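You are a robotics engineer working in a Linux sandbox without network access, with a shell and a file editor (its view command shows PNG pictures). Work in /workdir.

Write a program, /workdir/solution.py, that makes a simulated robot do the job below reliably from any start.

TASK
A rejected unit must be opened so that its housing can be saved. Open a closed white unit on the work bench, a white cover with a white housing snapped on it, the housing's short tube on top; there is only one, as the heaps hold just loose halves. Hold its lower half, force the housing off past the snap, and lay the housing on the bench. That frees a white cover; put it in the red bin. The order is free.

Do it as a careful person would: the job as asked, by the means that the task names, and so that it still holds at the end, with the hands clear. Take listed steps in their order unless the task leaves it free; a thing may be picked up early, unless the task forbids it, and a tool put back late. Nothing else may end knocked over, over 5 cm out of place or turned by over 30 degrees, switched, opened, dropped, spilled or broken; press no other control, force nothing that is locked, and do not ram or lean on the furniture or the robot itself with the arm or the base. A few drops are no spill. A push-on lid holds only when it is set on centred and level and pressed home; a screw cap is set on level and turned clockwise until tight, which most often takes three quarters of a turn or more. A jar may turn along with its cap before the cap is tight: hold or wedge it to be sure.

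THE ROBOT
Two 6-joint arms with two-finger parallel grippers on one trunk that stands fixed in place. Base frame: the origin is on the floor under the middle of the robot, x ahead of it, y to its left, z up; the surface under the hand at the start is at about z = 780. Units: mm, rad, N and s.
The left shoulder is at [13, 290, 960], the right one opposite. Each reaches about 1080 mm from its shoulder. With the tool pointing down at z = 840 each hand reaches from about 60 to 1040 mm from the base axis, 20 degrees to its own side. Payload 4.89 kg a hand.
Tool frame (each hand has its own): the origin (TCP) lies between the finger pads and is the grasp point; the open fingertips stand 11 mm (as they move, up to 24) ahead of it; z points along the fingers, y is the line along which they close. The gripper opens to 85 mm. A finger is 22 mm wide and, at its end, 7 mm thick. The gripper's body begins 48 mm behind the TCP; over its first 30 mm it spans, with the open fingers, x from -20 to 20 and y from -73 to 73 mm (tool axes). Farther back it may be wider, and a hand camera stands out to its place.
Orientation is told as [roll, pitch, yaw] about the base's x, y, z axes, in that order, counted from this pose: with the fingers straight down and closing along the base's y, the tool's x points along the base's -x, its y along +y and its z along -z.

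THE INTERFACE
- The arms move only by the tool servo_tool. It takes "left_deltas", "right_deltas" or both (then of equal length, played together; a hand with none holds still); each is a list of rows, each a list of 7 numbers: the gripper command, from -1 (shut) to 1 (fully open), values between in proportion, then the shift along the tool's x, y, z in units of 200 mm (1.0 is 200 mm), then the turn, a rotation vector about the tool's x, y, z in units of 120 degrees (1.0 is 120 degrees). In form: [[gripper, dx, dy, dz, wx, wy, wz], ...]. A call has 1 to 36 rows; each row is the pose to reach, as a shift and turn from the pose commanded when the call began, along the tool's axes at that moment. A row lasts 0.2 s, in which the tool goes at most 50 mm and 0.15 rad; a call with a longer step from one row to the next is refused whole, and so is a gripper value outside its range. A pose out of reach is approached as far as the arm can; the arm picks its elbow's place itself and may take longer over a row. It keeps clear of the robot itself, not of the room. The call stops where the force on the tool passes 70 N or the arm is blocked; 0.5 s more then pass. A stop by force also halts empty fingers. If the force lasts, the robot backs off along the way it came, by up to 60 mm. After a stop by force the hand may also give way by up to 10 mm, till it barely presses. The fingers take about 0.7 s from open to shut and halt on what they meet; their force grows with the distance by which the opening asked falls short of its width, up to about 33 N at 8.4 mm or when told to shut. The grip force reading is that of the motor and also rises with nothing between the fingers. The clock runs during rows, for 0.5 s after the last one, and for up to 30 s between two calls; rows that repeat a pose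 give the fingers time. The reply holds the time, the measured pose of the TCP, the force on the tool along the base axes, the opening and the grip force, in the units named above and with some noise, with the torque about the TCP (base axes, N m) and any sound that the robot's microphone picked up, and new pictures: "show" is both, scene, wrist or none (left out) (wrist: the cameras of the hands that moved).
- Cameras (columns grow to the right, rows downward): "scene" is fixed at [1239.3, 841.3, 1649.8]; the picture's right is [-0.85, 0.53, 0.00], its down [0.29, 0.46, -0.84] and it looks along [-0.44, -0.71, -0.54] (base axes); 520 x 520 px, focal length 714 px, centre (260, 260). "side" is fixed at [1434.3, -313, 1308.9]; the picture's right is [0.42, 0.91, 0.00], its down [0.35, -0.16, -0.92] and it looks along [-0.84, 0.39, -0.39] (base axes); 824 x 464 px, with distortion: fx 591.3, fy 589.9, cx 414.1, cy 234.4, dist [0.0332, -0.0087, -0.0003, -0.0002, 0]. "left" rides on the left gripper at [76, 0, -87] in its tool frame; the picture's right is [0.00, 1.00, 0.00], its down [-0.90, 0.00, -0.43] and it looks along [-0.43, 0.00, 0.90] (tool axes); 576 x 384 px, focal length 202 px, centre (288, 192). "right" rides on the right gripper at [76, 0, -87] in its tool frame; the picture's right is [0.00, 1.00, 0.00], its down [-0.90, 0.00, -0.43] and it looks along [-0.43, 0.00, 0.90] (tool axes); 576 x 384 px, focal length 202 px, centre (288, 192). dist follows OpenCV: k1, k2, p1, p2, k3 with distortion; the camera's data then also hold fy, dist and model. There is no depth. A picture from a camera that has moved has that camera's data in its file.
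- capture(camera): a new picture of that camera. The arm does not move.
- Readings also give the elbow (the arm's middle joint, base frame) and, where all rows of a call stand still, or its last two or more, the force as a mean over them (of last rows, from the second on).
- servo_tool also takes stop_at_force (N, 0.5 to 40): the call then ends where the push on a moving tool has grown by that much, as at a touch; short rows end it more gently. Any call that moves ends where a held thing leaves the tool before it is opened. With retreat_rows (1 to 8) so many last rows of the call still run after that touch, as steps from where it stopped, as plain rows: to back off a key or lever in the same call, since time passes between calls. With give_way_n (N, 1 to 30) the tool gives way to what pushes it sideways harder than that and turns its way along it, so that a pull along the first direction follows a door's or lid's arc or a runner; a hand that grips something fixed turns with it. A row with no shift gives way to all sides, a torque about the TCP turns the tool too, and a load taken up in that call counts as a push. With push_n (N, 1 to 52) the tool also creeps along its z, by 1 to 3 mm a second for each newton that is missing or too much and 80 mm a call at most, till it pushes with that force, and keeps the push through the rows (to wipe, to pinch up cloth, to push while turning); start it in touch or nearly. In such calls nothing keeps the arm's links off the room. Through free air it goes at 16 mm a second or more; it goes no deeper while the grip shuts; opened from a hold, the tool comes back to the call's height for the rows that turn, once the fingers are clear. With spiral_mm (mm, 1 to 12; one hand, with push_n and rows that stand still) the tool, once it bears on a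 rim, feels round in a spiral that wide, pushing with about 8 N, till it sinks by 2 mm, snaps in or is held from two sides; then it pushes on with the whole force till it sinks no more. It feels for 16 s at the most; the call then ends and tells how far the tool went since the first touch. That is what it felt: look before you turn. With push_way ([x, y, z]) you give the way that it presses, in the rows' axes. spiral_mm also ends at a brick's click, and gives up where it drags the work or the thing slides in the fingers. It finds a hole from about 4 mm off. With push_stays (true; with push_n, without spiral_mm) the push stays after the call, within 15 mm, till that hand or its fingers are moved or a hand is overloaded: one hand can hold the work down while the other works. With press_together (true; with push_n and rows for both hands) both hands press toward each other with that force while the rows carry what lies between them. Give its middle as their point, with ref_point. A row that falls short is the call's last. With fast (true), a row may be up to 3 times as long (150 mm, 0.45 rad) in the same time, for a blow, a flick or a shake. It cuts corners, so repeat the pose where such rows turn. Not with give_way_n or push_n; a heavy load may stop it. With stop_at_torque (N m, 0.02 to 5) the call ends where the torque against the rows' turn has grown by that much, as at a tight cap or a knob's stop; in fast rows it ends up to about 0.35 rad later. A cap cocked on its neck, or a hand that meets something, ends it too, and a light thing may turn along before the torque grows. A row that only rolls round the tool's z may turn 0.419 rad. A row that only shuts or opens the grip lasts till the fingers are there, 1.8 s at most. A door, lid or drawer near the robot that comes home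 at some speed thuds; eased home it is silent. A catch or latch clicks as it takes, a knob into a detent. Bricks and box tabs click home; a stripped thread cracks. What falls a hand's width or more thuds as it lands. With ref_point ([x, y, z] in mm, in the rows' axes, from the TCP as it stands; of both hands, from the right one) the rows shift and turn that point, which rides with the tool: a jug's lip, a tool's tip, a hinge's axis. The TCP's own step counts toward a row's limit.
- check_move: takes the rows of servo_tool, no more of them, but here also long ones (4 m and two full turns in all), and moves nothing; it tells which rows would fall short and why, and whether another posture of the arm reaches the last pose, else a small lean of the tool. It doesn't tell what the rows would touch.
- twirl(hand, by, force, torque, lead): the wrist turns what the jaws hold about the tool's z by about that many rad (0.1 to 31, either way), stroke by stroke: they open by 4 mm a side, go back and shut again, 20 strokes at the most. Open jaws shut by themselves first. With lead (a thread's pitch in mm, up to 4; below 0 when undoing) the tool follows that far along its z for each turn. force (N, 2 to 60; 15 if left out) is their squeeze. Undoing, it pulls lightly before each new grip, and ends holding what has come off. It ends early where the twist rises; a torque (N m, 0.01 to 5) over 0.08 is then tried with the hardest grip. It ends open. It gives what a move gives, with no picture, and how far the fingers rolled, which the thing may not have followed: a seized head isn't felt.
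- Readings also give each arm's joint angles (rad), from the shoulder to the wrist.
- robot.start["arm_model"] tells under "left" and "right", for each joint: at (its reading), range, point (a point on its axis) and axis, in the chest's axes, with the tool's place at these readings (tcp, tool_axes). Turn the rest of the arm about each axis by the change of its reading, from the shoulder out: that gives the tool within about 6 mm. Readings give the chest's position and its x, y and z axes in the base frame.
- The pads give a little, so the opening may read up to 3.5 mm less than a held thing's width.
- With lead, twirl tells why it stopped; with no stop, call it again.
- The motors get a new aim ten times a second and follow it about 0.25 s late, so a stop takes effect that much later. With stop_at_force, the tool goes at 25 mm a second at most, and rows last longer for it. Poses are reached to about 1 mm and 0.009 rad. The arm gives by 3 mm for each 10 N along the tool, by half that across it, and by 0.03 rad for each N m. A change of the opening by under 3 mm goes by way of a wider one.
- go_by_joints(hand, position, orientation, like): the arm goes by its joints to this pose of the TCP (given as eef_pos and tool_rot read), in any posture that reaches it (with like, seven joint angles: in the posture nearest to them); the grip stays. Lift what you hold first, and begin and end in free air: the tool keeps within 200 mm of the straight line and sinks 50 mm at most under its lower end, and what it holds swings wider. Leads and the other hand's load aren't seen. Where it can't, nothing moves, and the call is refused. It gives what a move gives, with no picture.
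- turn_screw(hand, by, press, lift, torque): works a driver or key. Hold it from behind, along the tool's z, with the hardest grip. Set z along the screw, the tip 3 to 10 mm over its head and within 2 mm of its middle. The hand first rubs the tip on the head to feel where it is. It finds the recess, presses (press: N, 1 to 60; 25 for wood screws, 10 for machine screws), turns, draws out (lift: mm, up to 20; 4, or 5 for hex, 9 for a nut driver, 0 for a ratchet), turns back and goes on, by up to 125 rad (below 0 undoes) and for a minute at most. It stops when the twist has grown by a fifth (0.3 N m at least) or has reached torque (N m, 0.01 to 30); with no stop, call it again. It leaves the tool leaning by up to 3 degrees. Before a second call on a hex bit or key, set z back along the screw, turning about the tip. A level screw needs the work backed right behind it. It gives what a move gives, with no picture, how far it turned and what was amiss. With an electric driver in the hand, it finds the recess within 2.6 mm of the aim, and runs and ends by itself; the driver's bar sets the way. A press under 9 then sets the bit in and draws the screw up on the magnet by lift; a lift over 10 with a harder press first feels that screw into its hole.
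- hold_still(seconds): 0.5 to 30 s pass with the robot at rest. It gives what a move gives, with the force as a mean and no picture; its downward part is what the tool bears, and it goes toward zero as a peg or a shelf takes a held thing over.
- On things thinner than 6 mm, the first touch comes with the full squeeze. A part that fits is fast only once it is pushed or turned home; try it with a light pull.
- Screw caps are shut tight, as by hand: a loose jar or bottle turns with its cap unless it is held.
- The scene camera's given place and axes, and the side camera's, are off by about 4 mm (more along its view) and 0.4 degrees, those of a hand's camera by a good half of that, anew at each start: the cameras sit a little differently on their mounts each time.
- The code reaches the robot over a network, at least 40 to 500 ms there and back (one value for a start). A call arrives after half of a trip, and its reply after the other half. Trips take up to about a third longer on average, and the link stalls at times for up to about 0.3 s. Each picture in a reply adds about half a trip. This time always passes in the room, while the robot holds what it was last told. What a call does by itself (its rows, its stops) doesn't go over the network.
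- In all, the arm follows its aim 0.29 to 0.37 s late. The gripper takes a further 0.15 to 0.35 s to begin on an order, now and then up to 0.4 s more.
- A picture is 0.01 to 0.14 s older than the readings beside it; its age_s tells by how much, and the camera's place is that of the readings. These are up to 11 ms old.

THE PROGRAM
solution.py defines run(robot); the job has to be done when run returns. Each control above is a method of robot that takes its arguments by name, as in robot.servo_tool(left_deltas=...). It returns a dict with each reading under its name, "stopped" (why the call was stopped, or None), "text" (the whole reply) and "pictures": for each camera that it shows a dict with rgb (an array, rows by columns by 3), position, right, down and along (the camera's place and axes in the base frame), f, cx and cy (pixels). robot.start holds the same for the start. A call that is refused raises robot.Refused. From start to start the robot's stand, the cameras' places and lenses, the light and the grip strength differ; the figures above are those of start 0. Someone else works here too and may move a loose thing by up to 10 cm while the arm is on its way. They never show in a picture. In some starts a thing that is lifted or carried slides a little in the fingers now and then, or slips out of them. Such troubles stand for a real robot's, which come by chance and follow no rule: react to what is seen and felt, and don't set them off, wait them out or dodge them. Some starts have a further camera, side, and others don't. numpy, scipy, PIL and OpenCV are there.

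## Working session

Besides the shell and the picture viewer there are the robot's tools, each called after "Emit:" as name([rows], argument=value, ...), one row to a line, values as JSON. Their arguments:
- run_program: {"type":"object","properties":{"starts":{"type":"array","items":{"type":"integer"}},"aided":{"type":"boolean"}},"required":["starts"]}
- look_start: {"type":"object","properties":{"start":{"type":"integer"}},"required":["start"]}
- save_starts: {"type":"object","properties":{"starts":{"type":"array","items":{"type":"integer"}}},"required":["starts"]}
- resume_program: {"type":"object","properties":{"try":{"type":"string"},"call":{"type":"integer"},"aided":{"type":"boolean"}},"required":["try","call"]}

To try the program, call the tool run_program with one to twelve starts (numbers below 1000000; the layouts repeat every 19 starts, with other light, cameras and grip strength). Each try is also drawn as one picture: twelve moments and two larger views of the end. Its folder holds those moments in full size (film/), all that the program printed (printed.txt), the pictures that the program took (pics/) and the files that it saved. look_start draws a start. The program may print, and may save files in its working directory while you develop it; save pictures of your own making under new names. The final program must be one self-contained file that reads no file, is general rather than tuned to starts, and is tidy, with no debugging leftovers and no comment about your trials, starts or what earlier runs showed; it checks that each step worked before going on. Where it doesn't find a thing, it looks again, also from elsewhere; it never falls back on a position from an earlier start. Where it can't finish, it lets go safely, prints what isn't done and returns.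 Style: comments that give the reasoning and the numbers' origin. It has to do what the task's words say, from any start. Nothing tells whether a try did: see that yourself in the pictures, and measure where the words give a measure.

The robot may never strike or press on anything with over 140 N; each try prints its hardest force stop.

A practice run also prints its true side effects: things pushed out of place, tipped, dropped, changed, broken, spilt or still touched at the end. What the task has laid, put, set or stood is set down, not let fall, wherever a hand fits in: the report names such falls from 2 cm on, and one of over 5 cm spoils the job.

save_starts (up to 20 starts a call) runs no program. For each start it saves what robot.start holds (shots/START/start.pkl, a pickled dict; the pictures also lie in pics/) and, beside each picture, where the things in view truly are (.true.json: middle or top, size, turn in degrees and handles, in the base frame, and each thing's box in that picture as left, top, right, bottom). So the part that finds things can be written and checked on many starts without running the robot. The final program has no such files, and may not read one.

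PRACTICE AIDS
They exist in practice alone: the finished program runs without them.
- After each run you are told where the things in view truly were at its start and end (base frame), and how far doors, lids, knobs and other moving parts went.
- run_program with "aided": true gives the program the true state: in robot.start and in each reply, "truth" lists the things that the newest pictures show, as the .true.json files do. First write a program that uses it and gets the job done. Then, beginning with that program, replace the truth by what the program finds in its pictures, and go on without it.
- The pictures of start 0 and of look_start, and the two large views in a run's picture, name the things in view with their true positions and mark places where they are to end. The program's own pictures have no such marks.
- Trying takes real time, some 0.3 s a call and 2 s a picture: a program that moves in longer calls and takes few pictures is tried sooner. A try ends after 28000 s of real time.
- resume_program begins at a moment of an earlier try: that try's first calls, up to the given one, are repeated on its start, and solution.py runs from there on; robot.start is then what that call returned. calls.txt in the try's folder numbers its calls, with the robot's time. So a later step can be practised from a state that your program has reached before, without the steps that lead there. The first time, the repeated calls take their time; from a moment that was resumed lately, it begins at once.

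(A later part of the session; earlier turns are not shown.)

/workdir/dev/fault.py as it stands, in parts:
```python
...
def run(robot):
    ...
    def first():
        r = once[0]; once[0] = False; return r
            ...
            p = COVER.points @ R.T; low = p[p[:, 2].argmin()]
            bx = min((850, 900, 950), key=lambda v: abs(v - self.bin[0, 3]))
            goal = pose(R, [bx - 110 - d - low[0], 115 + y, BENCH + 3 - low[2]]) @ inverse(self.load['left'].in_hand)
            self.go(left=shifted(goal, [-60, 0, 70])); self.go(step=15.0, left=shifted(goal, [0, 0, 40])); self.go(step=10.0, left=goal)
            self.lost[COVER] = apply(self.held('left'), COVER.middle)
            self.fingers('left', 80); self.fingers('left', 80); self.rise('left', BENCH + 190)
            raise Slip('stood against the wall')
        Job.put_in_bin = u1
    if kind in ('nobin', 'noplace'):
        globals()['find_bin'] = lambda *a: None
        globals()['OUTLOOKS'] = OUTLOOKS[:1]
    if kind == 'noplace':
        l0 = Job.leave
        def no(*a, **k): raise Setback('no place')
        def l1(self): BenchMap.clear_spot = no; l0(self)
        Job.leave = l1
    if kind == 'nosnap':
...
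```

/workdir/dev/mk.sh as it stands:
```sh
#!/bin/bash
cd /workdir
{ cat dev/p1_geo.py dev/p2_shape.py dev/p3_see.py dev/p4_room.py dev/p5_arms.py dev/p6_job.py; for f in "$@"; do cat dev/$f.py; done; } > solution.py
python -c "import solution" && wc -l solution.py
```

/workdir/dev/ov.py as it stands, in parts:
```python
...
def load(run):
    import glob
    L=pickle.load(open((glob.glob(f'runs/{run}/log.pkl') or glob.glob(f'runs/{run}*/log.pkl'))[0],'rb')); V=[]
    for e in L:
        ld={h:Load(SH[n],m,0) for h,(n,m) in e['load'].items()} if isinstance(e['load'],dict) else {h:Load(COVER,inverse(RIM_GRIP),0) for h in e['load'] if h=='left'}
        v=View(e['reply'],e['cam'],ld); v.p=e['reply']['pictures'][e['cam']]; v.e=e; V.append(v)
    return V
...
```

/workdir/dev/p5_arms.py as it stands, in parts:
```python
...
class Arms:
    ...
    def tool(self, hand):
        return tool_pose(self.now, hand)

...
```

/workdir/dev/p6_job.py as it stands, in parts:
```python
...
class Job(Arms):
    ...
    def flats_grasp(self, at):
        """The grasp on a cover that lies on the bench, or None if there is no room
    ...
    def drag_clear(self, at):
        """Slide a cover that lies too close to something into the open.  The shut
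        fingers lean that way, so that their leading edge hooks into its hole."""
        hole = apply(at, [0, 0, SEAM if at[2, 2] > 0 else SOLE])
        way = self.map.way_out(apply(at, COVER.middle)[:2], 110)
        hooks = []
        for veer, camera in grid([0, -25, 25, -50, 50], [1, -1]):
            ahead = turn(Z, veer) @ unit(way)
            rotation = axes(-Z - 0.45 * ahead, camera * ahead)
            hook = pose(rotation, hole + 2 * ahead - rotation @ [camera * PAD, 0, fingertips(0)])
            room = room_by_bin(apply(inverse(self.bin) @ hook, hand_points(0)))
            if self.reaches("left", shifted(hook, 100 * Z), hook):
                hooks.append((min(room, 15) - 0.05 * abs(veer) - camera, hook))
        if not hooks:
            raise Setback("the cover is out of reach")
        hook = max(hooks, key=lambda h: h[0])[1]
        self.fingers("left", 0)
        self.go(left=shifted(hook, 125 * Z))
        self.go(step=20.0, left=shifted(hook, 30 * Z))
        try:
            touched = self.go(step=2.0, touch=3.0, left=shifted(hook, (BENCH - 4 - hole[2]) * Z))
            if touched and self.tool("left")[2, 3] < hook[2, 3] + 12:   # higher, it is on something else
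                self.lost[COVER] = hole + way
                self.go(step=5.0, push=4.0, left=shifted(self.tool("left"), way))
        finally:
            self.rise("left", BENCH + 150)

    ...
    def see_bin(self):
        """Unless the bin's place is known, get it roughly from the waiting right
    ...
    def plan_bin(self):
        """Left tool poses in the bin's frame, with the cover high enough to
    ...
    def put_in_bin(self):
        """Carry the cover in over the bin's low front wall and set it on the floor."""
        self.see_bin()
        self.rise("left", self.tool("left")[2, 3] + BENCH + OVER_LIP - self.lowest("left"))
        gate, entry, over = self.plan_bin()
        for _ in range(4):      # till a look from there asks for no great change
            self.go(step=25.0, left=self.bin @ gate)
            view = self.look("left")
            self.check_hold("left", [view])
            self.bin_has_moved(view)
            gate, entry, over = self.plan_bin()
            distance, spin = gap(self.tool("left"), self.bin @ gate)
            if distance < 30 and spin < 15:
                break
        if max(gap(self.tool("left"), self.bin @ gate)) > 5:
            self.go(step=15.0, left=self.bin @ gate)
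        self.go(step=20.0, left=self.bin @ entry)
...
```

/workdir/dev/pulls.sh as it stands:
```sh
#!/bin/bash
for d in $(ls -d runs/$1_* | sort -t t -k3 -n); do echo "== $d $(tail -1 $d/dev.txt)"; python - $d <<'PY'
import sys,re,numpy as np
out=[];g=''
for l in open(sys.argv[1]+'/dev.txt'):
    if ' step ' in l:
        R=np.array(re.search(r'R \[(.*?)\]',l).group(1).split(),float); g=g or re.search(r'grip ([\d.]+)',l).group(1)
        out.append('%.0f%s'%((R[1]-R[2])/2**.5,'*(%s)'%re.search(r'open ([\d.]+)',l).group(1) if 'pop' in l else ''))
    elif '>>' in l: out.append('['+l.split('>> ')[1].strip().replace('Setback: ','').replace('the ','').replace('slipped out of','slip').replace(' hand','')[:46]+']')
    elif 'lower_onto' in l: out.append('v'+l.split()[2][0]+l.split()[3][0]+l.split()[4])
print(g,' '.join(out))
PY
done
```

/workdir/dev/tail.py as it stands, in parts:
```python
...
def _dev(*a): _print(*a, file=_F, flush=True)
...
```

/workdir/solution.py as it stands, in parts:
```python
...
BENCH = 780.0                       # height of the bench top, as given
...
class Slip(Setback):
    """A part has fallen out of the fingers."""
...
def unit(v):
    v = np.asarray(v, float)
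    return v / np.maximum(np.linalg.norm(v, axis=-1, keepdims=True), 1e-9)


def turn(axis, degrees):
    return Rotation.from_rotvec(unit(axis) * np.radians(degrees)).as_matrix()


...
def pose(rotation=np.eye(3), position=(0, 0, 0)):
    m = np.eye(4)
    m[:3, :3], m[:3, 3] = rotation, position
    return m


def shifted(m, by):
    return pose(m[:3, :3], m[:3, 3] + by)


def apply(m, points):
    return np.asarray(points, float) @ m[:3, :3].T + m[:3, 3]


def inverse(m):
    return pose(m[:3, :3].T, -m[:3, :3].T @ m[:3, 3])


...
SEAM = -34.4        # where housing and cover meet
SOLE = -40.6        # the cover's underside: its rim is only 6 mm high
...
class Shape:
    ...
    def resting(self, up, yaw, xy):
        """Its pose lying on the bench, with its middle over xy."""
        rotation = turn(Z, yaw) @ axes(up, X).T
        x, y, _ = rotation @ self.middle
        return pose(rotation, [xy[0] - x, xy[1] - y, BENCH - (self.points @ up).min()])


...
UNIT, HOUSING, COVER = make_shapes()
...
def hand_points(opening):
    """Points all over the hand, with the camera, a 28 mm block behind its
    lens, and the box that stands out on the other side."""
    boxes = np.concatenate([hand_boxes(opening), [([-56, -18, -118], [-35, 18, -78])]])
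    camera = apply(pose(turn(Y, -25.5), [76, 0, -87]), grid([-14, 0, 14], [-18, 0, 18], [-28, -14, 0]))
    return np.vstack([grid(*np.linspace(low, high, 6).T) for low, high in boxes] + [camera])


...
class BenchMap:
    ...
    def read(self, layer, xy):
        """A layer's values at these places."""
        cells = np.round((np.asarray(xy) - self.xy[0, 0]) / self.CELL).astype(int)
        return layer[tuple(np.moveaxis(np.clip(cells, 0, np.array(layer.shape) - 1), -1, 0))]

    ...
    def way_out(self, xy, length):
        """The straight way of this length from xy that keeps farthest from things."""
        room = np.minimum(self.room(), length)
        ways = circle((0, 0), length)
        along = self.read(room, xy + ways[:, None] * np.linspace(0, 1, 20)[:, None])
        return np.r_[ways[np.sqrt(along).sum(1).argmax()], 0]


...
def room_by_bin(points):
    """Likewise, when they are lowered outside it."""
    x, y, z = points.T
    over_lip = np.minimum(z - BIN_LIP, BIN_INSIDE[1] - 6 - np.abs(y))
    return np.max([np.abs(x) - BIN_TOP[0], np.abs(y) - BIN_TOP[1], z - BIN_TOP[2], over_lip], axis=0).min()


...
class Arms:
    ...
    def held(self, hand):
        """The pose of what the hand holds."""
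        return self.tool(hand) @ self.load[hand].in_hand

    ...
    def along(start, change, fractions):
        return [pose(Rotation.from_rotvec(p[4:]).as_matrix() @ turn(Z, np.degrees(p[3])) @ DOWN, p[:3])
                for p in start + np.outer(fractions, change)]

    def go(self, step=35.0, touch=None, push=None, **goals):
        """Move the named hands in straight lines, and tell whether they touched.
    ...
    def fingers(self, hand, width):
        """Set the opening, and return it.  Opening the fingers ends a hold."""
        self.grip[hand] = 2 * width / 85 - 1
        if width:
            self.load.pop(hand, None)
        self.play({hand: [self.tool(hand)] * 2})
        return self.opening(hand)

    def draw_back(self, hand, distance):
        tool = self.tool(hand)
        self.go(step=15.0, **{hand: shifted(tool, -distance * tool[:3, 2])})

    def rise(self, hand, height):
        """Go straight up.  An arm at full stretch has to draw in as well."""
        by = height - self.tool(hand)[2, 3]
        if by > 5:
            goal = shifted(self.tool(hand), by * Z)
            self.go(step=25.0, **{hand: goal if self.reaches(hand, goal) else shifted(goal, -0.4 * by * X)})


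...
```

View /workdir/v/s76.png

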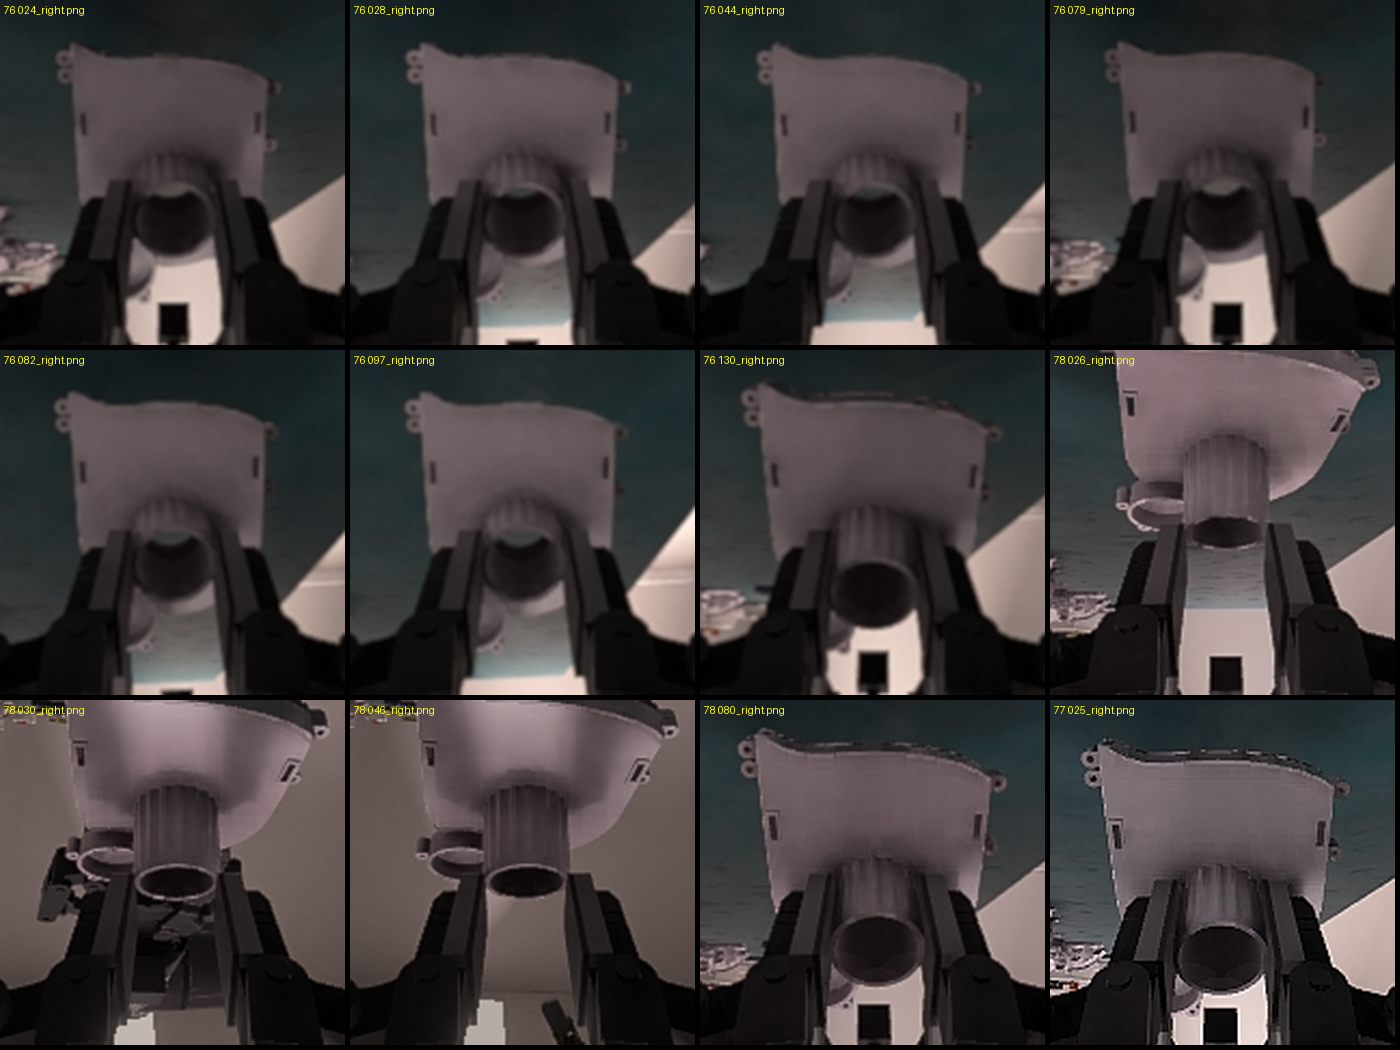

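```bash
cd /workdir; cp solution.py dev/final_b.py; cp dev/p6_job.py dev/p6_before_short.py; python - <<'E'
p='dev/p6_job.py'; s=open(p).read()
old=s[s.index('        """Slide a cover that lies too close to something into the open.'):s.index('        hooks = []')]
new='''        """Slide a cover that lies too close to something toward the open.  The shut
        fingers lean that way, so that their leading edge hooks into its hole."""
        hole = apply(at, [0, 0, SEAM if at[2, 2] > 0 else SOLE])
        out = unit(self.map.way_out(apply(at, COVER.middle)[:2], 110))
        # No farther than the grasp needs, as a thing under the cover may be drawn along.
        way = out * next((length for length in range(40, 110, 10)
                          if self.flats_grasp(shifted(at, (length - 5) * out)) is not None), 110)
'''
s=s.replace(old,new,1); open(p,'w').write(s)
p='dev/fault.py'; s=open(p).read()
s=s.replace('''    if kind in ('nobin', 'noplace'):''','''    if kind == 'ring':
        p0 = Job.pull
        def p1(self, n): p0(self, n); self.load['left'].firm = False
        Job.pull = p1
        u0 = Job.put_in_bin
        def u1(self):
            if not first(): return u0(self)
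            dx, dy, yaw = arg
            self.see_bin(); self.rise('left', BENCH + 160)
            bx = min((850, 900, 950), key=lambda v: abs(v - self.bin[0, 3])); true = pose(position=[bx, 115, BENCH])
            rest = COVER.resting(COVER.rests[0], yaw, [bx - 170 + dx, dy]); mid = apply(rest, COVER.middle)
            for lean in range(0, 50, 5):
                R = turn(Y, -lean); at = pose(R, mid - R @ mid) @ rest
                at = shifted(at, (BENCH + 14 - apply(at, COVER.points)[:, 2].min()) * Z)
                goal = at @ inverse(self.load['left'].in_hand)
                if room_by_bin(apply(inverse(true) @ goal, hand_points(76))) > 6: break
            _dev('lean', lean)
            self.go(left=shifted(goal, [-40, 0, 130])); self.go(step=15.0, left=shifted(goal, [0, 0, 50])); self.go(step=10.0, touch=4.0, left=goal)
            self.lost[COVER] = apply(self.held('left'), COVER.middle)
            self.fingers('left', 76); self.fingers('left', 76); self.draw_back('left', 120)
            raise Slip('left on the ring')
        Job.put_in_bin = u1
    if kind in ('nobin', 'noplace'):''',1)
open(p,'w').write(s)
E
cat > dev/fault1.py <<'E'

TAG = 'ring1'
CASES = [('ring', c) for c in [(15, 15, 0), (10, 20, 10), (15, 5, -20), (5, 25, 30), (15, 20, 180), (10, 10, 200), (0, 20, 160), (10, 25, -50), (10, 20, 90), (20, 10, 60), (0, 0, 0), (-10, 25, 0)]]
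E
dev/mk.sh tail fault1 fault; rm -f dev.txt /tmp/fault_ring1_*
```

```text
1486 solution.py
```

Emit:
run_program(starts=[55,56,58,61,62,64,65,67,70,71,72,74], aided=true)

```text
start 55: the program ran to its end; ended at 354 s after 225 calls; force stops 0; side effects: none; picture: runs/055_start55/film.png
truly, at the start (base frame, mm): plastic cover middle [541.0, -157.0, 789.0], turned -89.0 degrees; reject bin middle [850.0, 115.0, 842.0], turned -90.0 degrees; spray bottle trigger middle [720.0, -353.0, 1005.0], turned to -0.0 degrees (shut 0.0, open 20.0); plastic housing middle [545.0, -147.0, 814.0], turned -89.0 degrees; spray bottle middle [720.0, -390.0, 915.0], turned -90.0 degrees
truly, at the end (base frame, mm): plastic cover middle [856.0, 94.0, 793.0], turned 94.0 degrees; reject bin middle [850.0, 115.0, 842.0], turned -90.0 degrees; spray bottle trigger middle [720.0, -353.0, 1005.0], turned to -0.0 degrees (shut 0.0, open 20.0); plastic housing middle [516.0, -165.0, 797.0], turned -105.0 degrees; spray bottle middle [720.0, -390.0, 915.0], turned -90.0 degrees
truly, parts that move: spray bottle trigger turns from 0 (shut) to 20 (open) degrees: -0 at the start, -0 to -0 on the way, -0 at the end; ink pad lid turns from 180 (shut) to 0 (open) degrees: -0 at the start, -0 to -0 on the way, -0 at the end; top bench drawer unit drawer slides from 0 (shut) to 455 (open) mm: 0 at the start, 0 to 0 on the way, 0 at the end

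start 56: the program ran to its end; ended at 221 s after 135 calls; force stops 0; side effects: none; picture: runs/055_start56/film.png
truly, at the start (base frame, mm): plastic cover middle [541.0, -157.0, 789.0], turned -89.0 degrees; reject bin middle [850.0, 115.0, 842.0], turned -90.0 degrees; spray bottle trigger middle [720.0, -353.0, 1005.0], turned to -0.0 degrees (shut 0.0, open 20.0); plastic housing middle [545.0, -147.0, 814.0], turned -89.0 degrees; spray bottle middle [720.0, -390.0, 915.0], turned -90.0 degrees; empty tape core middle [680.0, 0.0, 785.0], turned -90.0 degrees
truly, at the end (base frame, mm): plastic cover middle [859.0, 98.0, 793.0], turned 95.0 degrees; reject bin middle [850.0, 115.0, 842.0], turned -90.0 degrees; spray bottle trigger middle [720.0, -353.0, 1005.0], turned to -0.0 degrees (shut 0.0, open 20.0); plastic housing middle [551.0, -163.0, 797.0], turned -89.0 degrees; spray bottle middle [720.0, -390.0, 915.0], turned -90.0 degrees
truly, parts that move: spray bottle trigger turns from 0 (shut) to 20 (open) degrees: -0 at the start, -0 to -0 on the way, -0 at the end; ink pad lid turns from 180 (shut) to 0 (open) degrees: -0 at the start, -0 to -0 on the way, -0 at the end; top bench drawer unit drawer slides from 0 (shut) to 455 (open) mm: 0 at the start, 0 to 0 on the way, 0 at the end

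start 58: the program ran to its end; ended at 265 s after 173 calls; force stops 0; side effects: none; picture: runs/055_start58/film.png
truly, at the start (base frame, mm): plastic cover middle [591.0, -157.0, 789.0], turned -89.0 degrees; reject bin middle [900.0, 115.0, 842.0], turned -90.0 degrees; spray bottle trigger middle [770.0, -353.0, 1005.0], turned to -0.0 degrees (shut 0.0, open 20.0); plastic housing middle [595.0, -147.0, 814.0], turned -89.0 degrees; spray bottle middle [770.0, -390.0, 915.0], turned -90.0 degrees
truly, at the end (base frame, mm): plastic cover middle [913.0, 132.0, 793.0], turned -82.0 degrees; reject bin middle [900.0, 115.0, 842.0], turned -90.0 degrees; spray bottle trigger middle [770.0, -353.0, 1005.0], turned to -0.0 degrees (shut 0.0, open 20.0); plastic housing middle [580.0, -168.0, 797.0], turned -90.0 degrees; spray bottle middle [770.0, -390.0, 915.0], turned -90.0 degrees
truly, parts that move: spray bottle trigger turns from 0 (shut) to 20 (open) degrees: -0 at the start, -0 to -0 on the way, -0 at the end; ink pad lid turns from 180 (shut) to 0 (open) degrees: -0 at the start, -0 to -0 on the way, -0 at the end

start 61: the program ran to its end; ended at 299 s after 201 calls; force stops 0; side effects: tape ring was pushed out of place; picture: runs/055_start61/film.png
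truly, at the start (base frame, mm): plastic cover middle [591.0, -157.0, 789.0], turned -89.0 degrees; reject bin middle [900.0, 115.0, 842.0], turned -90.0 degrees; spray bottle trigger middle [770.0, -354.0, 1005.0], turned to -0.0 degrees (shut 0.0, open 20.0); plastic housing middle [595.0, -147.0, 814.0], turned -89.0 degrees; spray bottle middle [770.0, -390.0, 915.0], turned -90.0 degrees
truly, at the end (base frame, mm): plastic cover middle [894.0, 135.0, 793.0], turned -85.0 degrees; reject bin middle [900.0, 115.0, 842.0], turned -90.0 degrees; plastic housing middle [575.0, -167.0, 797.0], turned -90.0 degrees; spray bottle trigger middle [770.0, -354.0, 1005.0], turned to -0.0 degrees (shut 0.0, open 20.0); spray bottle middle [770.0, -390.0, 915.0], turned -90.0 degrees
truly, parts that move: spray bottle trigger turns from 0 (shut) to 20 (open) degrees: -0 at the start, -0 to -0 on the way, -0 at the end; ink pad lid turns from 180 (shut) to 0 (open) degrees: -0 at the start, -0 to -0 on the way, -0 at the end

start 62: the program ran to its end; ended at 430 s after 254 calls; force stops 0; side effects: none; picture: runs/055_start62/film.png
truly, at the start (base frame, mm): plastic cover middle [541.0, -157.0, 789.0], turned -89.0 degrees; reject bin middle [850.0, 115.0, 842.0], turned -90.0 degrees; spray bottle trigger middle [720.0, -353.0, 1005.0], turned to -0.0 degrees (shut 0.0, open 20.0); plastic housing middle [545.0, -147.0, 814.0], turned -89.0 degrees; spray bottle middle [720.0, -390.0, 915.0], turned -90.0 degrees; ink pad middle [729.0, -250.0, 784.0], turned -90.0 degrees; lot card middle [735.0, -105.0, 781.0], turned -87.0 degrees; empty tape core middle [680.0, 0.0, 785.0], turned -90.0 degrees
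truly, at the end (base frame, mm): plastic cover middle [861.0, 138.0, 793.0], turned -82.0 degrees; reject bin middle [850.0, 115.0, 842.0], turned -90.0 degrees; spray bottle trigger middle [720.0, -353.0, 1005.0], turned to -0.0 degrees (shut 0.0, open 20.0); plastic housing middle [550.0, -165.0, 797.0], turned -90.0 degrees; spray bottle middle [720.0, -390.0, 915.0], turned -90.0 degrees
truly, parts that move: spray bottle trigger turns from 0 (shut) to 20 (open) degrees: -0 at the start, -0 to -0 on the way, -0 at the end; ink pad lid turns from 180 (shut) to 0 (open) degrees: -0 at the start, -0 to -0 on the way, -0 at the end

start 64: the program ran to its end; ended at 275 s after 166 calls; force stops 0; side effects: none; picture: runs/055_start64/film.png
truly, at the start (base frame, mm): plastic cover middle [591.0, -157.0, 789.0], turned -89.0 degrees; reject bin middle [900.0, 115.0, 842.0], turned -90.0 degrees; spray bottle trigger middle [770.0, -354.0, 1005.0], turned to -0.0 degrees (shut 0.0, open 20.0); plastic housing middle [595.0, -147.0, 814.0], turned -89.0 degrees; spray bottle middle [770.0, -390.0, 915.0], turned -90.0 degrees
truly, at the end (base frame, mm): plastic cover middle [899.0, 137.0, 793.0], turned -85.0 degrees; reject bin middle [900.0, 115.0, 842.0], turned -90.0 degrees; plastic housing middle [574.0, -164.0, 797.0], turned -91.0 degrees; spray bottle trigger middle [770.0, -354.0, 1005.0], turned to -0.0 degrees (shut 0.0, open 20.0); spray bottle middle [770.0, -390.0, 915.0], turned -90.0 degrees
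truly, parts that move: spray bottle trigger turns from 0 (shut) to 20 (open) degrees: -0 at the start, -0 to -0 on the way, -0 at the end; ink pad lid turns from 180 (shut) to 0 (open) degrees: -0 at the start, -0 to -0 on the way, -0 at the end

start 65: the program ran to its end; ended at 284 s after 166 calls; force stops 0; side effects: none; picture: runs/055_start65/film.png
truly, at the start (base frame, mm): plastic cover middle [541.0, -157.0, 789.0], turned -89.0 degrees; reject bin middle [850.0, 115.0, 842.0], turned -90.0 degrees; spray bottle trigger middle [720.0, -353.0, 1005.0], turned to -0.0 degrees (shut 0.0, open 20.0); plastic housing middle [545.0, -147.0, 814.0], turned -89.0 degrees; plastic cover middle [755.0, 367.0, 805.0], turned -71.0 degrees; spray bottle middle [720.0, -390.0, 915.0], turned -90.0 degrees; plastic cover middle [831.0, 435.0, 854.0], turned 115.0 degrees; plastic cover middle [800.0, 366.0, 809.0], turned -25.0 degrees; plastic cover middle [774.0, 431.0, 802.0], turned -127.0 degrees
truly, at the end (base frame, mm): plastic cover middle [848.0, 110.0, 794.0], turned 71.0 degrees; reject bin middle [841.0, 133.0, 842.0], turned -99.0 degrees; spray bottle trigger middle [720.0, -353.0, 1005.0], turned to -0.0 degrees (shut 0.0, open 20.0); plastic housing middle [528.0, -165.0, 797.0], turned -90.0 degrees; spray bottle middle [720.0, -390.0, 915.0], turned -90.0 degrees
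truly, parts that move: spray bottle trigger turns from 0 (shut) to 20 (open) degrees: -0 at the start, -0 to -0 on the way, -0 at the end; ink pad lid turns from 180 (shut) to 0 (open) degrees: -0 at the start, -0 to -0 on the way, -0 at the end

start 67: the program ran to its end; ended at 280 s after 163 calls; force stops 0; side effects: none; picture: runs/055_start67/film.png
truly, at the start (base frame, mm): plastic cover middle [591.0, -157.0, 789.0], turned -89.0 degrees; reject bin middle [900.0, 115.0, 842.0], turned -90.0 degrees; spray bottle trigger middle [770.0, -354.0, 1005.0], turned to -0.0 degrees (shut 0.0, open 20.0); spray bottle middle [770.0, -390.0, 915.0], turned -90.0 degrees; plastic housing middle [595.0, -147.0, 814.0], turned -89.0 degrees; empty tape core middle [730.0, 0.0, 785.0], turned -90.0 degrees
truly, at the end (base frame, mm): plastic cover middle [915.0, 142.0, 793.0], turned -86.0 degrees; reject bin middle [900.0, 115.0, 842.0], turned -90.0 degrees; plastic housing middle [549.0, -163.0, 797.0], turned -91.0 degrees; spray bottle trigger middle [770.0, -354.0, 1005.0], turned to -0.0 degrees (shut 0.0, open 20.0); spray bottle middle [770.0, -390.0, 915.0], turned -90.0 degrees
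truly, parts that move: spray bottle trigger turns from 0 (shut) to 20 (open) degrees: -0 at the start, -0 to -0 on the way, -0 at the end; ink pad lid turns from 180 (shut) to 0 (open) degrees: -0 at the start, -0 to -0 on the way, -0 at the end

start 70: the program ran to its end; ended at 270 s after 164 calls; force stops 0; side effects: none; picture: runs/055_start70/film.png
truly, at the start (base frame, mm): plastic cover middle [541.0, -157.0, 789.0], turned -89.0 degrees; reject bin middle [850.0, 115.0, 842.0], turned -90.0 degrees; spray bottle trigger middle [720.0, -353.0, 1005.0], turned to -0.0 degrees (shut 0.0, open 20.0); plastic cover middle [755.0, 367.0, 805.0], turned -71.0 degrees; plastic housing middle [545.0, -147.0, 814.0], turned -89.0 degrees; plastic cover middle [831.0, 435.0, 854.0], turned 115.0 degrees; plastic cover middle [800.0, 366.0, 809.0], turned -25.0 degrees
truly, at the end (base frame, mm): plastic cover middle [861.0, 136.0, 793.0], turned -85.0 degrees; reject bin middle [850.0, 115.0, 842.0], turned -90.0 degrees; spray bottle trigger middle [720.0, -353.0, 1005.0], turned to -0.0 degrees (shut 0.0, open 20.0); plastic housing middle [533.0, -167.0, 797.0], turned -90.0 degrees; spray bottle middle [720.0, -390.0, 915.0], turned -90.0 degrees
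truly, parts that move: spray bottle trigger turns from 0 (shut) to 20 (open) degrees: -0 at the start, -0 to -0 on the way, -0 at the end; ink pad lid turns from 180 (shut) to 0 (open) degrees: -0 at the start, -0 to -0 on the way, -0 at the end

start 71: the program ran to its end; ended at 284 s after 181 calls; force stops 0; side effects: none; picture: runs/055_start71/film.png
truly, at the start (base frame, mm): plastic cover middle [591.0, -157.0, 789.0], turned -89.0 degrees; reject bin middle [900.0, 115.0, 842.0], turned -90.0 degrees; spray bottle trigger middle [770.0, -353.0, 1005.0], turned to -0.0 degrees (shut 0.0, open 20.0); plastic housing middle [595.0, -147.0, 814.0], turned -89.0 degrees; spray bottle middle [770.0, -390.0, 915.0], turned -90.0 degrees; ink pad middle [779.0, -250.0, 784.0], turned -90.0 degrees; lot card middle [785.0, -105.0, 781.0], turned -87.0 degrees; empty tape core middle [730.0, 0.0, 785.0], turned -90.0 degrees
truly, at the end (base frame, mm): plastic cover middle [897.0, 136.0, 793.0], turned -87.0 degrees; reject bin middle [900.0, 115.0, 842.0], turned -90.0 degrees; spray bottle trigger middle [770.0, -353.0, 1005.0], turned to -0.0 degrees (shut 0.0, open 20.0); plastic housing middle [579.0, -168.0, 797.0], turned -91.0 degrees; spray bottle middle [770.0, -390.0, 915.0], turned -90.0 degrees
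truly, parts that move: spray bottle trigger turns from 0 (shut) to 20 (open) degrees: -0 at the start, -0 to -0 on the way, -0 at the end; ink pad lid turns from 180 (shut) to 0 (open) degrees: -0 at the start, -0 to -0 on the way, -0 at the end

start 72: the program ran to its end; ended at 331 s after 206 calls; force stops 0; side effects: none; picture: runs/055_start72/film.png
truly, at the start (base frame, mm): plastic cover middle [541.0, -157.0, 789.0], turned -89.0 degrees; reject bin middle [850.0, 115.0, 842.0], turned -90.0 degrees; spray bottle trigger middle [720.0, -353.0, 1005.0], turned to -0.0 degrees (shut 0.0, open 20.0); spray bottle middle [720.0, -390.0, 915.0], turned -90.0 degrees; plastic housing middle [545.0, -147.0, 814.0], turned -89.0 degrees; ink pad middle [729.0, -250.0, 784.0], turned -90.0 degrees; lot card middle [735.0, -105.0, 781.0], turned -87.0 degrees; ink pad lid middle [803.0, -250.0, 783.0], turned to -0.0 degrees (shut 180.0, open 0.0); empty tape core middle [680.0, 0.0, 785.0], turned -90.0 degrees; plastic cover middle [755.0, 367.0, 805.0], turned -71.0 degrees; rubber stamp middle [800.0, -10.0, 819.0], turned -90.0 degrees
truly, at the end (base frame, mm): plastic cover middle [864.0, 136.0, 793.0], turned -86.0 degrees; reject bin middle [850.0, 115.0, 842.0], turned -90.0 degrees; spray bottle trigger middle [720.0, -353.0, 1005.0], turned to -0.0 degrees (shut 0.0, open 20.0); plastic housing middle [523.0, -164.0, 797.0], turned -89.0 degrees; spray bottle middle [720.0, -390.0, 915.0], turned -90.0 degrees
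truly, parts that move: spray bottle trigger turns from 0 (shut) to 20 (open) degrees: -0 at the start, -0 to -0 on the way, -0 at the end; ink pad lid turns from 180 (shut) to 0 (open) degrees: -0 at the start, -0 to -0 on the way, -0 at the end; top bench drawer unit drawer slides from 0 (shut) to 455 (open) mm: 0 at the start, 0 to 0 on the way, 0 at the end

start 74: the program ran to its end; ended at 385 s after 229 calls; force stops 0; side effects: none; picture: runs/055_start74/film.png
truly, at the start (base frame, mm): plastic cover middle [541.0, -157.0, 789.0], turned -89.0 degrees; reject bin middle [850.0, 115.0, 842.0], turned -90.0 degrees; spray bottle trigger middle [720.0, -353.0, 1005.0], turned to -0.0 degrees (shut 0.0, open 20.0); plastic housing middle [545.0, -147.0, 814.0], turned -89.0 degrees; spray bottle middle [720.0, -390.0, 915.0], turned -90.0 degrees; empty tape core middle [680.0, 0.0, 785.0], turned -90.0 degrees; ink pad middle [729.0, -250.0, 784.0], turned -90.0 degrees
truly, at the end (base frame, mm): plastic cover middle [849.0, 104.0, 793.0], turned 92.0 degrees; reject bin middle [850.0, 115.0, 842.0], turned -90.0 degrees; spray bottle trigger middle [720.0, -353.0, 1005.0], turned to -0.0 degrees (shut 0.0, open 20.0); plastic housing middle [528.0, -169.0, 797.0], turned -90.0 degrees; spray bottle middle [720.0, -390.0, 915.0], turned -90.0 degrees; empty tape core middle [647.0, 35.0, 785.0], turned -95.0 degrees
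truly, parts that move: spray bottle trigger turns from 0 (shut) to 20 (open) degrees: -0 at the start, -0 to -0 on the way, -0 at the end; ink pad lid turns from 180 (shut) to 0 (open) degrees: -0 at the start, -0 to -0 on the way, -0 at the end
```

```bash
cd /workdir; for s in 55 56 58 61 62 64 65 67 70 71 72 74; do echo "== $s $(head -1 runs/055_start$s/dev.txt | cut -d/ -f1)"; awk '/left on the ring/{f=1} f' runs/055_start$s/dev.txt | grep -E ">>|drag_clear|hover" | cut -c1-130; done
```

```text
== 55 CASE ('ring', (15, 20, 180)) 
220.1 >> Setback: left on the ring
248.7 hover cover [695.1  17.5 789.6] n[-1.2 -3.4 99.9] u[-100.     1.9   -1.1]
271.9 drag_clear [694.2   7.1 833.1] -> [661.2  30.3 798.7]
271.9 >> Setback: there was no room to take the cover; it has been slid into the open
301.8 hover cover [663.9  39.7 789.4] n[ -1.5  -1.4 100. ] u[-98.   19.6  -1.2]
353.6 >> Done: housing on the bench, cover in the red bin.
== 56 CASE ('ring', (10, 10, 200)) 
134.7 >> Setback: left on the ring
170.7 hover cover [693.   -4.9 792. ] n[ 12.3 -22.3  96.7] u[-84.4 -53.5  -1.6]
221.4 >> Done: housing on the bench, cover in the red bin.
== 58 CASE ('ring', (5, 25, 30)) 
131.9 >> Setback: left on the ring
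160.3 hover cover [738.9  24.9 789.5] n[ 3.8 21.1 97.7] u[ 89.5  42.7 -12.7]
183.4 drag_clear [736.8  42.  830.8] -> [697.9  48.6 797.2]
183.4 >> Setback: there was no room to take the cover; it has been slid into the open
213.4 hover cover [712.5  40.1 790.3] n[ 5.1 26.1 96.4] u[ 75.8  61.9 -20.8]
264.7 >> Done: housing on the bench, cover in the red bin.
== 61 CASE ('ring', (15, 15, 0)) 
130.7 >> Setback: left on the ring
158.3 hover cover [746.1  17.5 789.4] n[12.2 14.6 98.2] u[ 98.2 -16.3  -9.8]
180.3 drag_clear [752.9  32.5 830.9] -> [709.1  33.4 797.1]
180.3 >> Setback: there was no room to take the cover; it has been slid into the open
206.8 hover cover [710.4  24.8 789.6] n[10.4 18.7 97.7] u[ 99.3   4.4 -11.4]
228.7 drag_clear [714.5  41.7 830.8] -> [671.   37.6 797.2]
228.7 >> Setback: there was no room to take the cover; it has been slid into the open
250.1 hover cover [675.7  29.9 789.2] n[ 6.9 17.7 98.2] u[ 97.6  19.2 -10.3]
299.0 >> Done: housing on the bench, cover in the red bin.
== 62 CASE ('ring', (15, 5, -20)) 
220.8 >> Setback: left on the ring
254.4 hover cover [695.    5.2 788.7] n[15.4 10.  98.3] u[ 94.5 -30.5 -11.7]
279.8 drag_clear [704.4  17.9 830.5] -> [667.3  38.7 796.7]
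279.8 >> Setback: there was no room to take the cover; it has been slid into the open
308.8 hover cover [678.2  27.8 789.5] n[ 2.1 20.8 97.8] u[ 89.9  42.3 -11. ]
334.9 drag_clear [675.4  44.7 830.7] -> [637.4  52.3 797.1]
334.9 >> Setback: there was no room to take the cover; it has been slid into the open
369.5 hover cover [651.   45.5 788.9] n[-3.4 17.7 98.4] u[ 67.1  73.3 -10.9]
429.6 >> Done: housing on the bench, cover in the red bin.
== 64 CASE ('ring', (10, 20, 10)) 
141.7 >> Setback: left on the ring
172.0 hover cover [740.1  22.4 789.9] n[11.4 19.8 97.4] u[ 98.5  10.2 -13.6]
196.1 drag_clear [744.1  39.8 830.9] -> [690.2  34.7 797.5]
196.1 >> Setback: there was no room to take the cover; it has been slid into the open
219.4 hover cover [693.3  24.1 789.2] n[ 6.4 18.7 98. ] u[ 96.6  23.7 -10.8]
275.3 >> Done: housing on the bench, cover in the red bin.
== 65 CASE ('ring', (0, 20, 160)) 
== 67 CASE ('ring', (-10, 25, 0)) 
145.4 >> Setback: left on the ring
177.3 hover cover [720.7  24.3 789. ] n[ 9.5 12.9 98.7] u[99.5  0.3 -9.6]
202.8 drag_clear [724.8  38.7 831.1] -> [682.   40.2 797.1]
202.8 >> Setback: there was no room to take the cover; it has been slid into the open
223.5 hover cover [687.3  28.3 789.1] n[ 6.3 11.5 99.1] u[98.6 14.6 -8. ]
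279.8 >> Done: housing on the bench, cover in the red bin.
== 70 CASE ('ring', (0, 0, 0)) 
140.9 >> Setback: left on the ring
170.1 hover cover [685.6  11.7 790.7] n[21.7 16.4 96.2] u[ 97.4 -10.9 -20.1]
194.0 drag_clear [695.9  27.5 831.2] -> [640.4  35.9 798.1]
194.0 >> Setback: there was no room to take the cover; it has been slid into the open
214.6 hover cover [649.2  23.3 789.4] n[ 2.1 19.  98.2] u[90.7 40.9 -9.8]
269.8 >> Done: housing on the bench, cover in the red bin.
== 71 CASE ('ring', (10, 25, -50)) 
141.2 >> Setback: left on the ring
176.4 hover cover [738.   28.3 792.4] n[27.  13.9 95.3] u[ 66.  -74.7  -7.8]
197.4 drag_clear [756.1  40.  831.5] -> [709.3  49.1 798.7]
197.4 >> Setback: there was no room to take the cover; it has been slid into the open
230.1 hover cover [708.6  40.6 789.3] n[ 6.8  2.2 99.7] u[ 78.8 -61.5  -4. ]
284.1 >> Done: housing on the bench, cover in the red bin.
== 72 CASE ('ring', (20, 10, 60)) 
144.1 >> Setback: left on the ring
174.2 hover cover [700.5  15.2 789.3] n[ 0.2 12.2 99.2] u[70.5 70.3 -8.8]
198.3 drag_clear [694.5  26.9 832. ] -> [654.8  28.6 797.9]
198.3 >> Setback: there was no room to take the cover; it has been slid into the open
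225.6 hover cover [664.4  21.3 790.4] n[ 8.6 25.  96.4] u[ 85.9  47.1 -19.9]
237.3 hover cover [664.5  21.6 790.6] n[10.  25.8 96.1] u[ 85.8  46.6 -21.4]
260.0 drag_clear [664.5  40.4 831.1] -> [632.9   3.2 798.1]
260.0 >> Setback: something is in the left hand's way
277.8 hover cover [639.7   2.1 789.4] n[ 2.8  7.7 99.7] u[89.2 44.7 -6. ]
331.1 >> Done: housing on the bench, cover in the red bin.
== 74 CASE ('ring', (10, 20, 90)) 
145.1 >> Setback: left on the ring
178.0 hover cover [685.7  23.  789.1] n[-8.8  8.3 99.3] u[ 9.1 99.3 -7.5]
191.5 hover cover [685.2  23.5 789. ] n[-9.6  9.4 99.1] u[10.4 99.1 -8.4]
220.5 drag_clear [672.3  28.6 831.5] -> [646.1  52.4 797.4]
220.5 >> Setback: something is in the left hand's way
254.1 hover cover [672.6  37.7 789. ] n[-13.9   9.9  98.5] u[ -0.6  99.5 -10.1]
267.3 hover cover [672.6  37.8 789. ] n[-14.8  10.3  98.4] u[ -0.7  99.4 -10.5]
295.9 drag_clear [657.4  42.3 830.8] -> [637.   69.6 797. ]
295.9 >> Setback: something is in the left hand's way
328.2 hover cover [646.7  66.7 788.9] n[-13.2  13.   98.3] u[ 13.6  98.4 -11.2]
384.6 >> Done: housing on the bench, cover in the red bin.
```

```bash
cd /workdir; grep -E ">>|lean|drag_clear|hover|lost|find_bin|lower_onto" runs/055_start65/dev.txt | cut -c1-190; echo; dev/pulls.sh 055 | cut -c1-260 | grep -A1 -E "start(55|62)"
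```

```text
 13.0 hover unit [ 544.4 -149.4  805.9] n[14.1 15.7 97.7] u[ 99.   -1.  -14.2]
 62.6 lower_onto left True -1.0
 77.3 lower_onto right True 6.3
 89.6 find_bin v[7] [850.8 119.5] 2.7
110.1 hover cover [527.2  27.9 789.1] n[ 9.9 16.3 98.2] u[ 99.3   5.4 -10.9]
lean 0
132.7 lost {'cover': array([678.6,  20.6, 855.2])} stopped in row 7 (left hand): the held thing left the tool; the commanded pose is now the measured one
132.7 >> Setback: the cover slipped out of the left hand
139.3 find_bin v[12] [849.  116.4] 0.5
141.3 find_bin v[13] [852.2 116.5] -0.1
143.4 find_bin v[14] [851.5 116.6] 0.0
147.8 fit_leaning 0.26 [-118.    24.5   31.3] n[-99.1  -9.6   9.6] top 68
179.6 >> Setback: the cover is not to be seen
192.6 find_bin v[25] [849.5 115.9] 0.2
194.6 find_bin v[26] [851.7 116. ] 0.0
196.6 find_bin v[27] [850.9 116.3] 0.1
200.9 fit_leaning 0.27 [-112.7   25.9   26.9] n[-98.5  -7.1  15.6] top 64
228.0 hover cover [700.7  11.5 796.2] n[-14.    0.1 -99. ] u[ 91.4 -38.6 -13. ]
246.6 find_bin v[35] [839.4 130.9] -5.9
250.2 find_bin v[36] [838.5 133.6] -7.7
257.0 find_bin v[37] [845.8 130.8] -8.3
267.3 lower_onto left True 13.7
276.4 find_bin v[38] [841.3 133.7] -8.0
278.4 find_bin v[39] [841.7 133.7] -8.9
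280.4 find_bin v[40] [841.7 133.7] -8.9
284.3 >> Done: housing on the bench, cover in the red bin.

== runs/055_start55 time 353.6
29.2 [too little of tube is left between pads] vrT0.2 6 11 5*(64.0) -0 vlT-2.0 vrF21.0 vrT1.5 [left on ring] [there was no room to take cover; it has been s] vlT-3.3 [Done: housing on bench, cover in red bin.]
--
== runs/055_start62 time 429.6
38.6 5 11 15 0*(63.9) vlT-0.3 vrT-1.0 [fingers missed cover] [left on ring] [there was no room to take cover; it has been s] [there was no room to take cover; it has been s] vlT3.0 [Done: housing on bench, cover in red bin.]
```

```bash
cd /workdir; python - <<'E'
p='dev/p6_job.py'; s=open(p).read()
old=s[s.index('        # No farther than the grasp needs'):s.index('        hooks = []')]
new='''        # No farther than the grasp needs, as a thing under the cover may be drawn
        # along.  The play in the hole and the arm's give use up to 12 mm of the way.
        way = out * next((length for length in range(35, 110, 5)
                          if self.flats_grasp(shifted(at, (length - 12) * out)) is not None), 110)
'''
s=s.replace(old,new,1)
old='''        gate, entry, over = self.plan_bin()
        for _ in range(4):'''
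new='''        gate, entry, over = self.plan_bin()
        past_gate = (inverse(self.bin) @ self.tool("left"))[0, 3] - gate[0, 3]
        if past_gate > 20:      # straight back first, or the cover may catch a side wall's corner
            self.go(step=25.0, left=shifted(self.tool("left"), -past_gate * self.bin[:3, 0]))
        for _ in range(4):'''
assert old in s
s=s.replace(old,new,1)
open(p,'w').write(s)
E
cat > dev/fault1.py <<'E'

TAG = 'ring2'
CASES = [('ring', c) for c in [(15, 15, 0), (15, 5, -20), (20, 10, 60), (10, 20, 90), (25, -5, 160), (35, -30, 150), (20, 0, 210), (15, 225, 0), (10, 215, 150), (10, 110, 40), (15, 100, 250), (12, 18, 5)]]
E
dev/mk.sh tail fault1 fault; rm -f dev.txt /tmp/fault_ring2_*
```

```text
1490 solution.py
```

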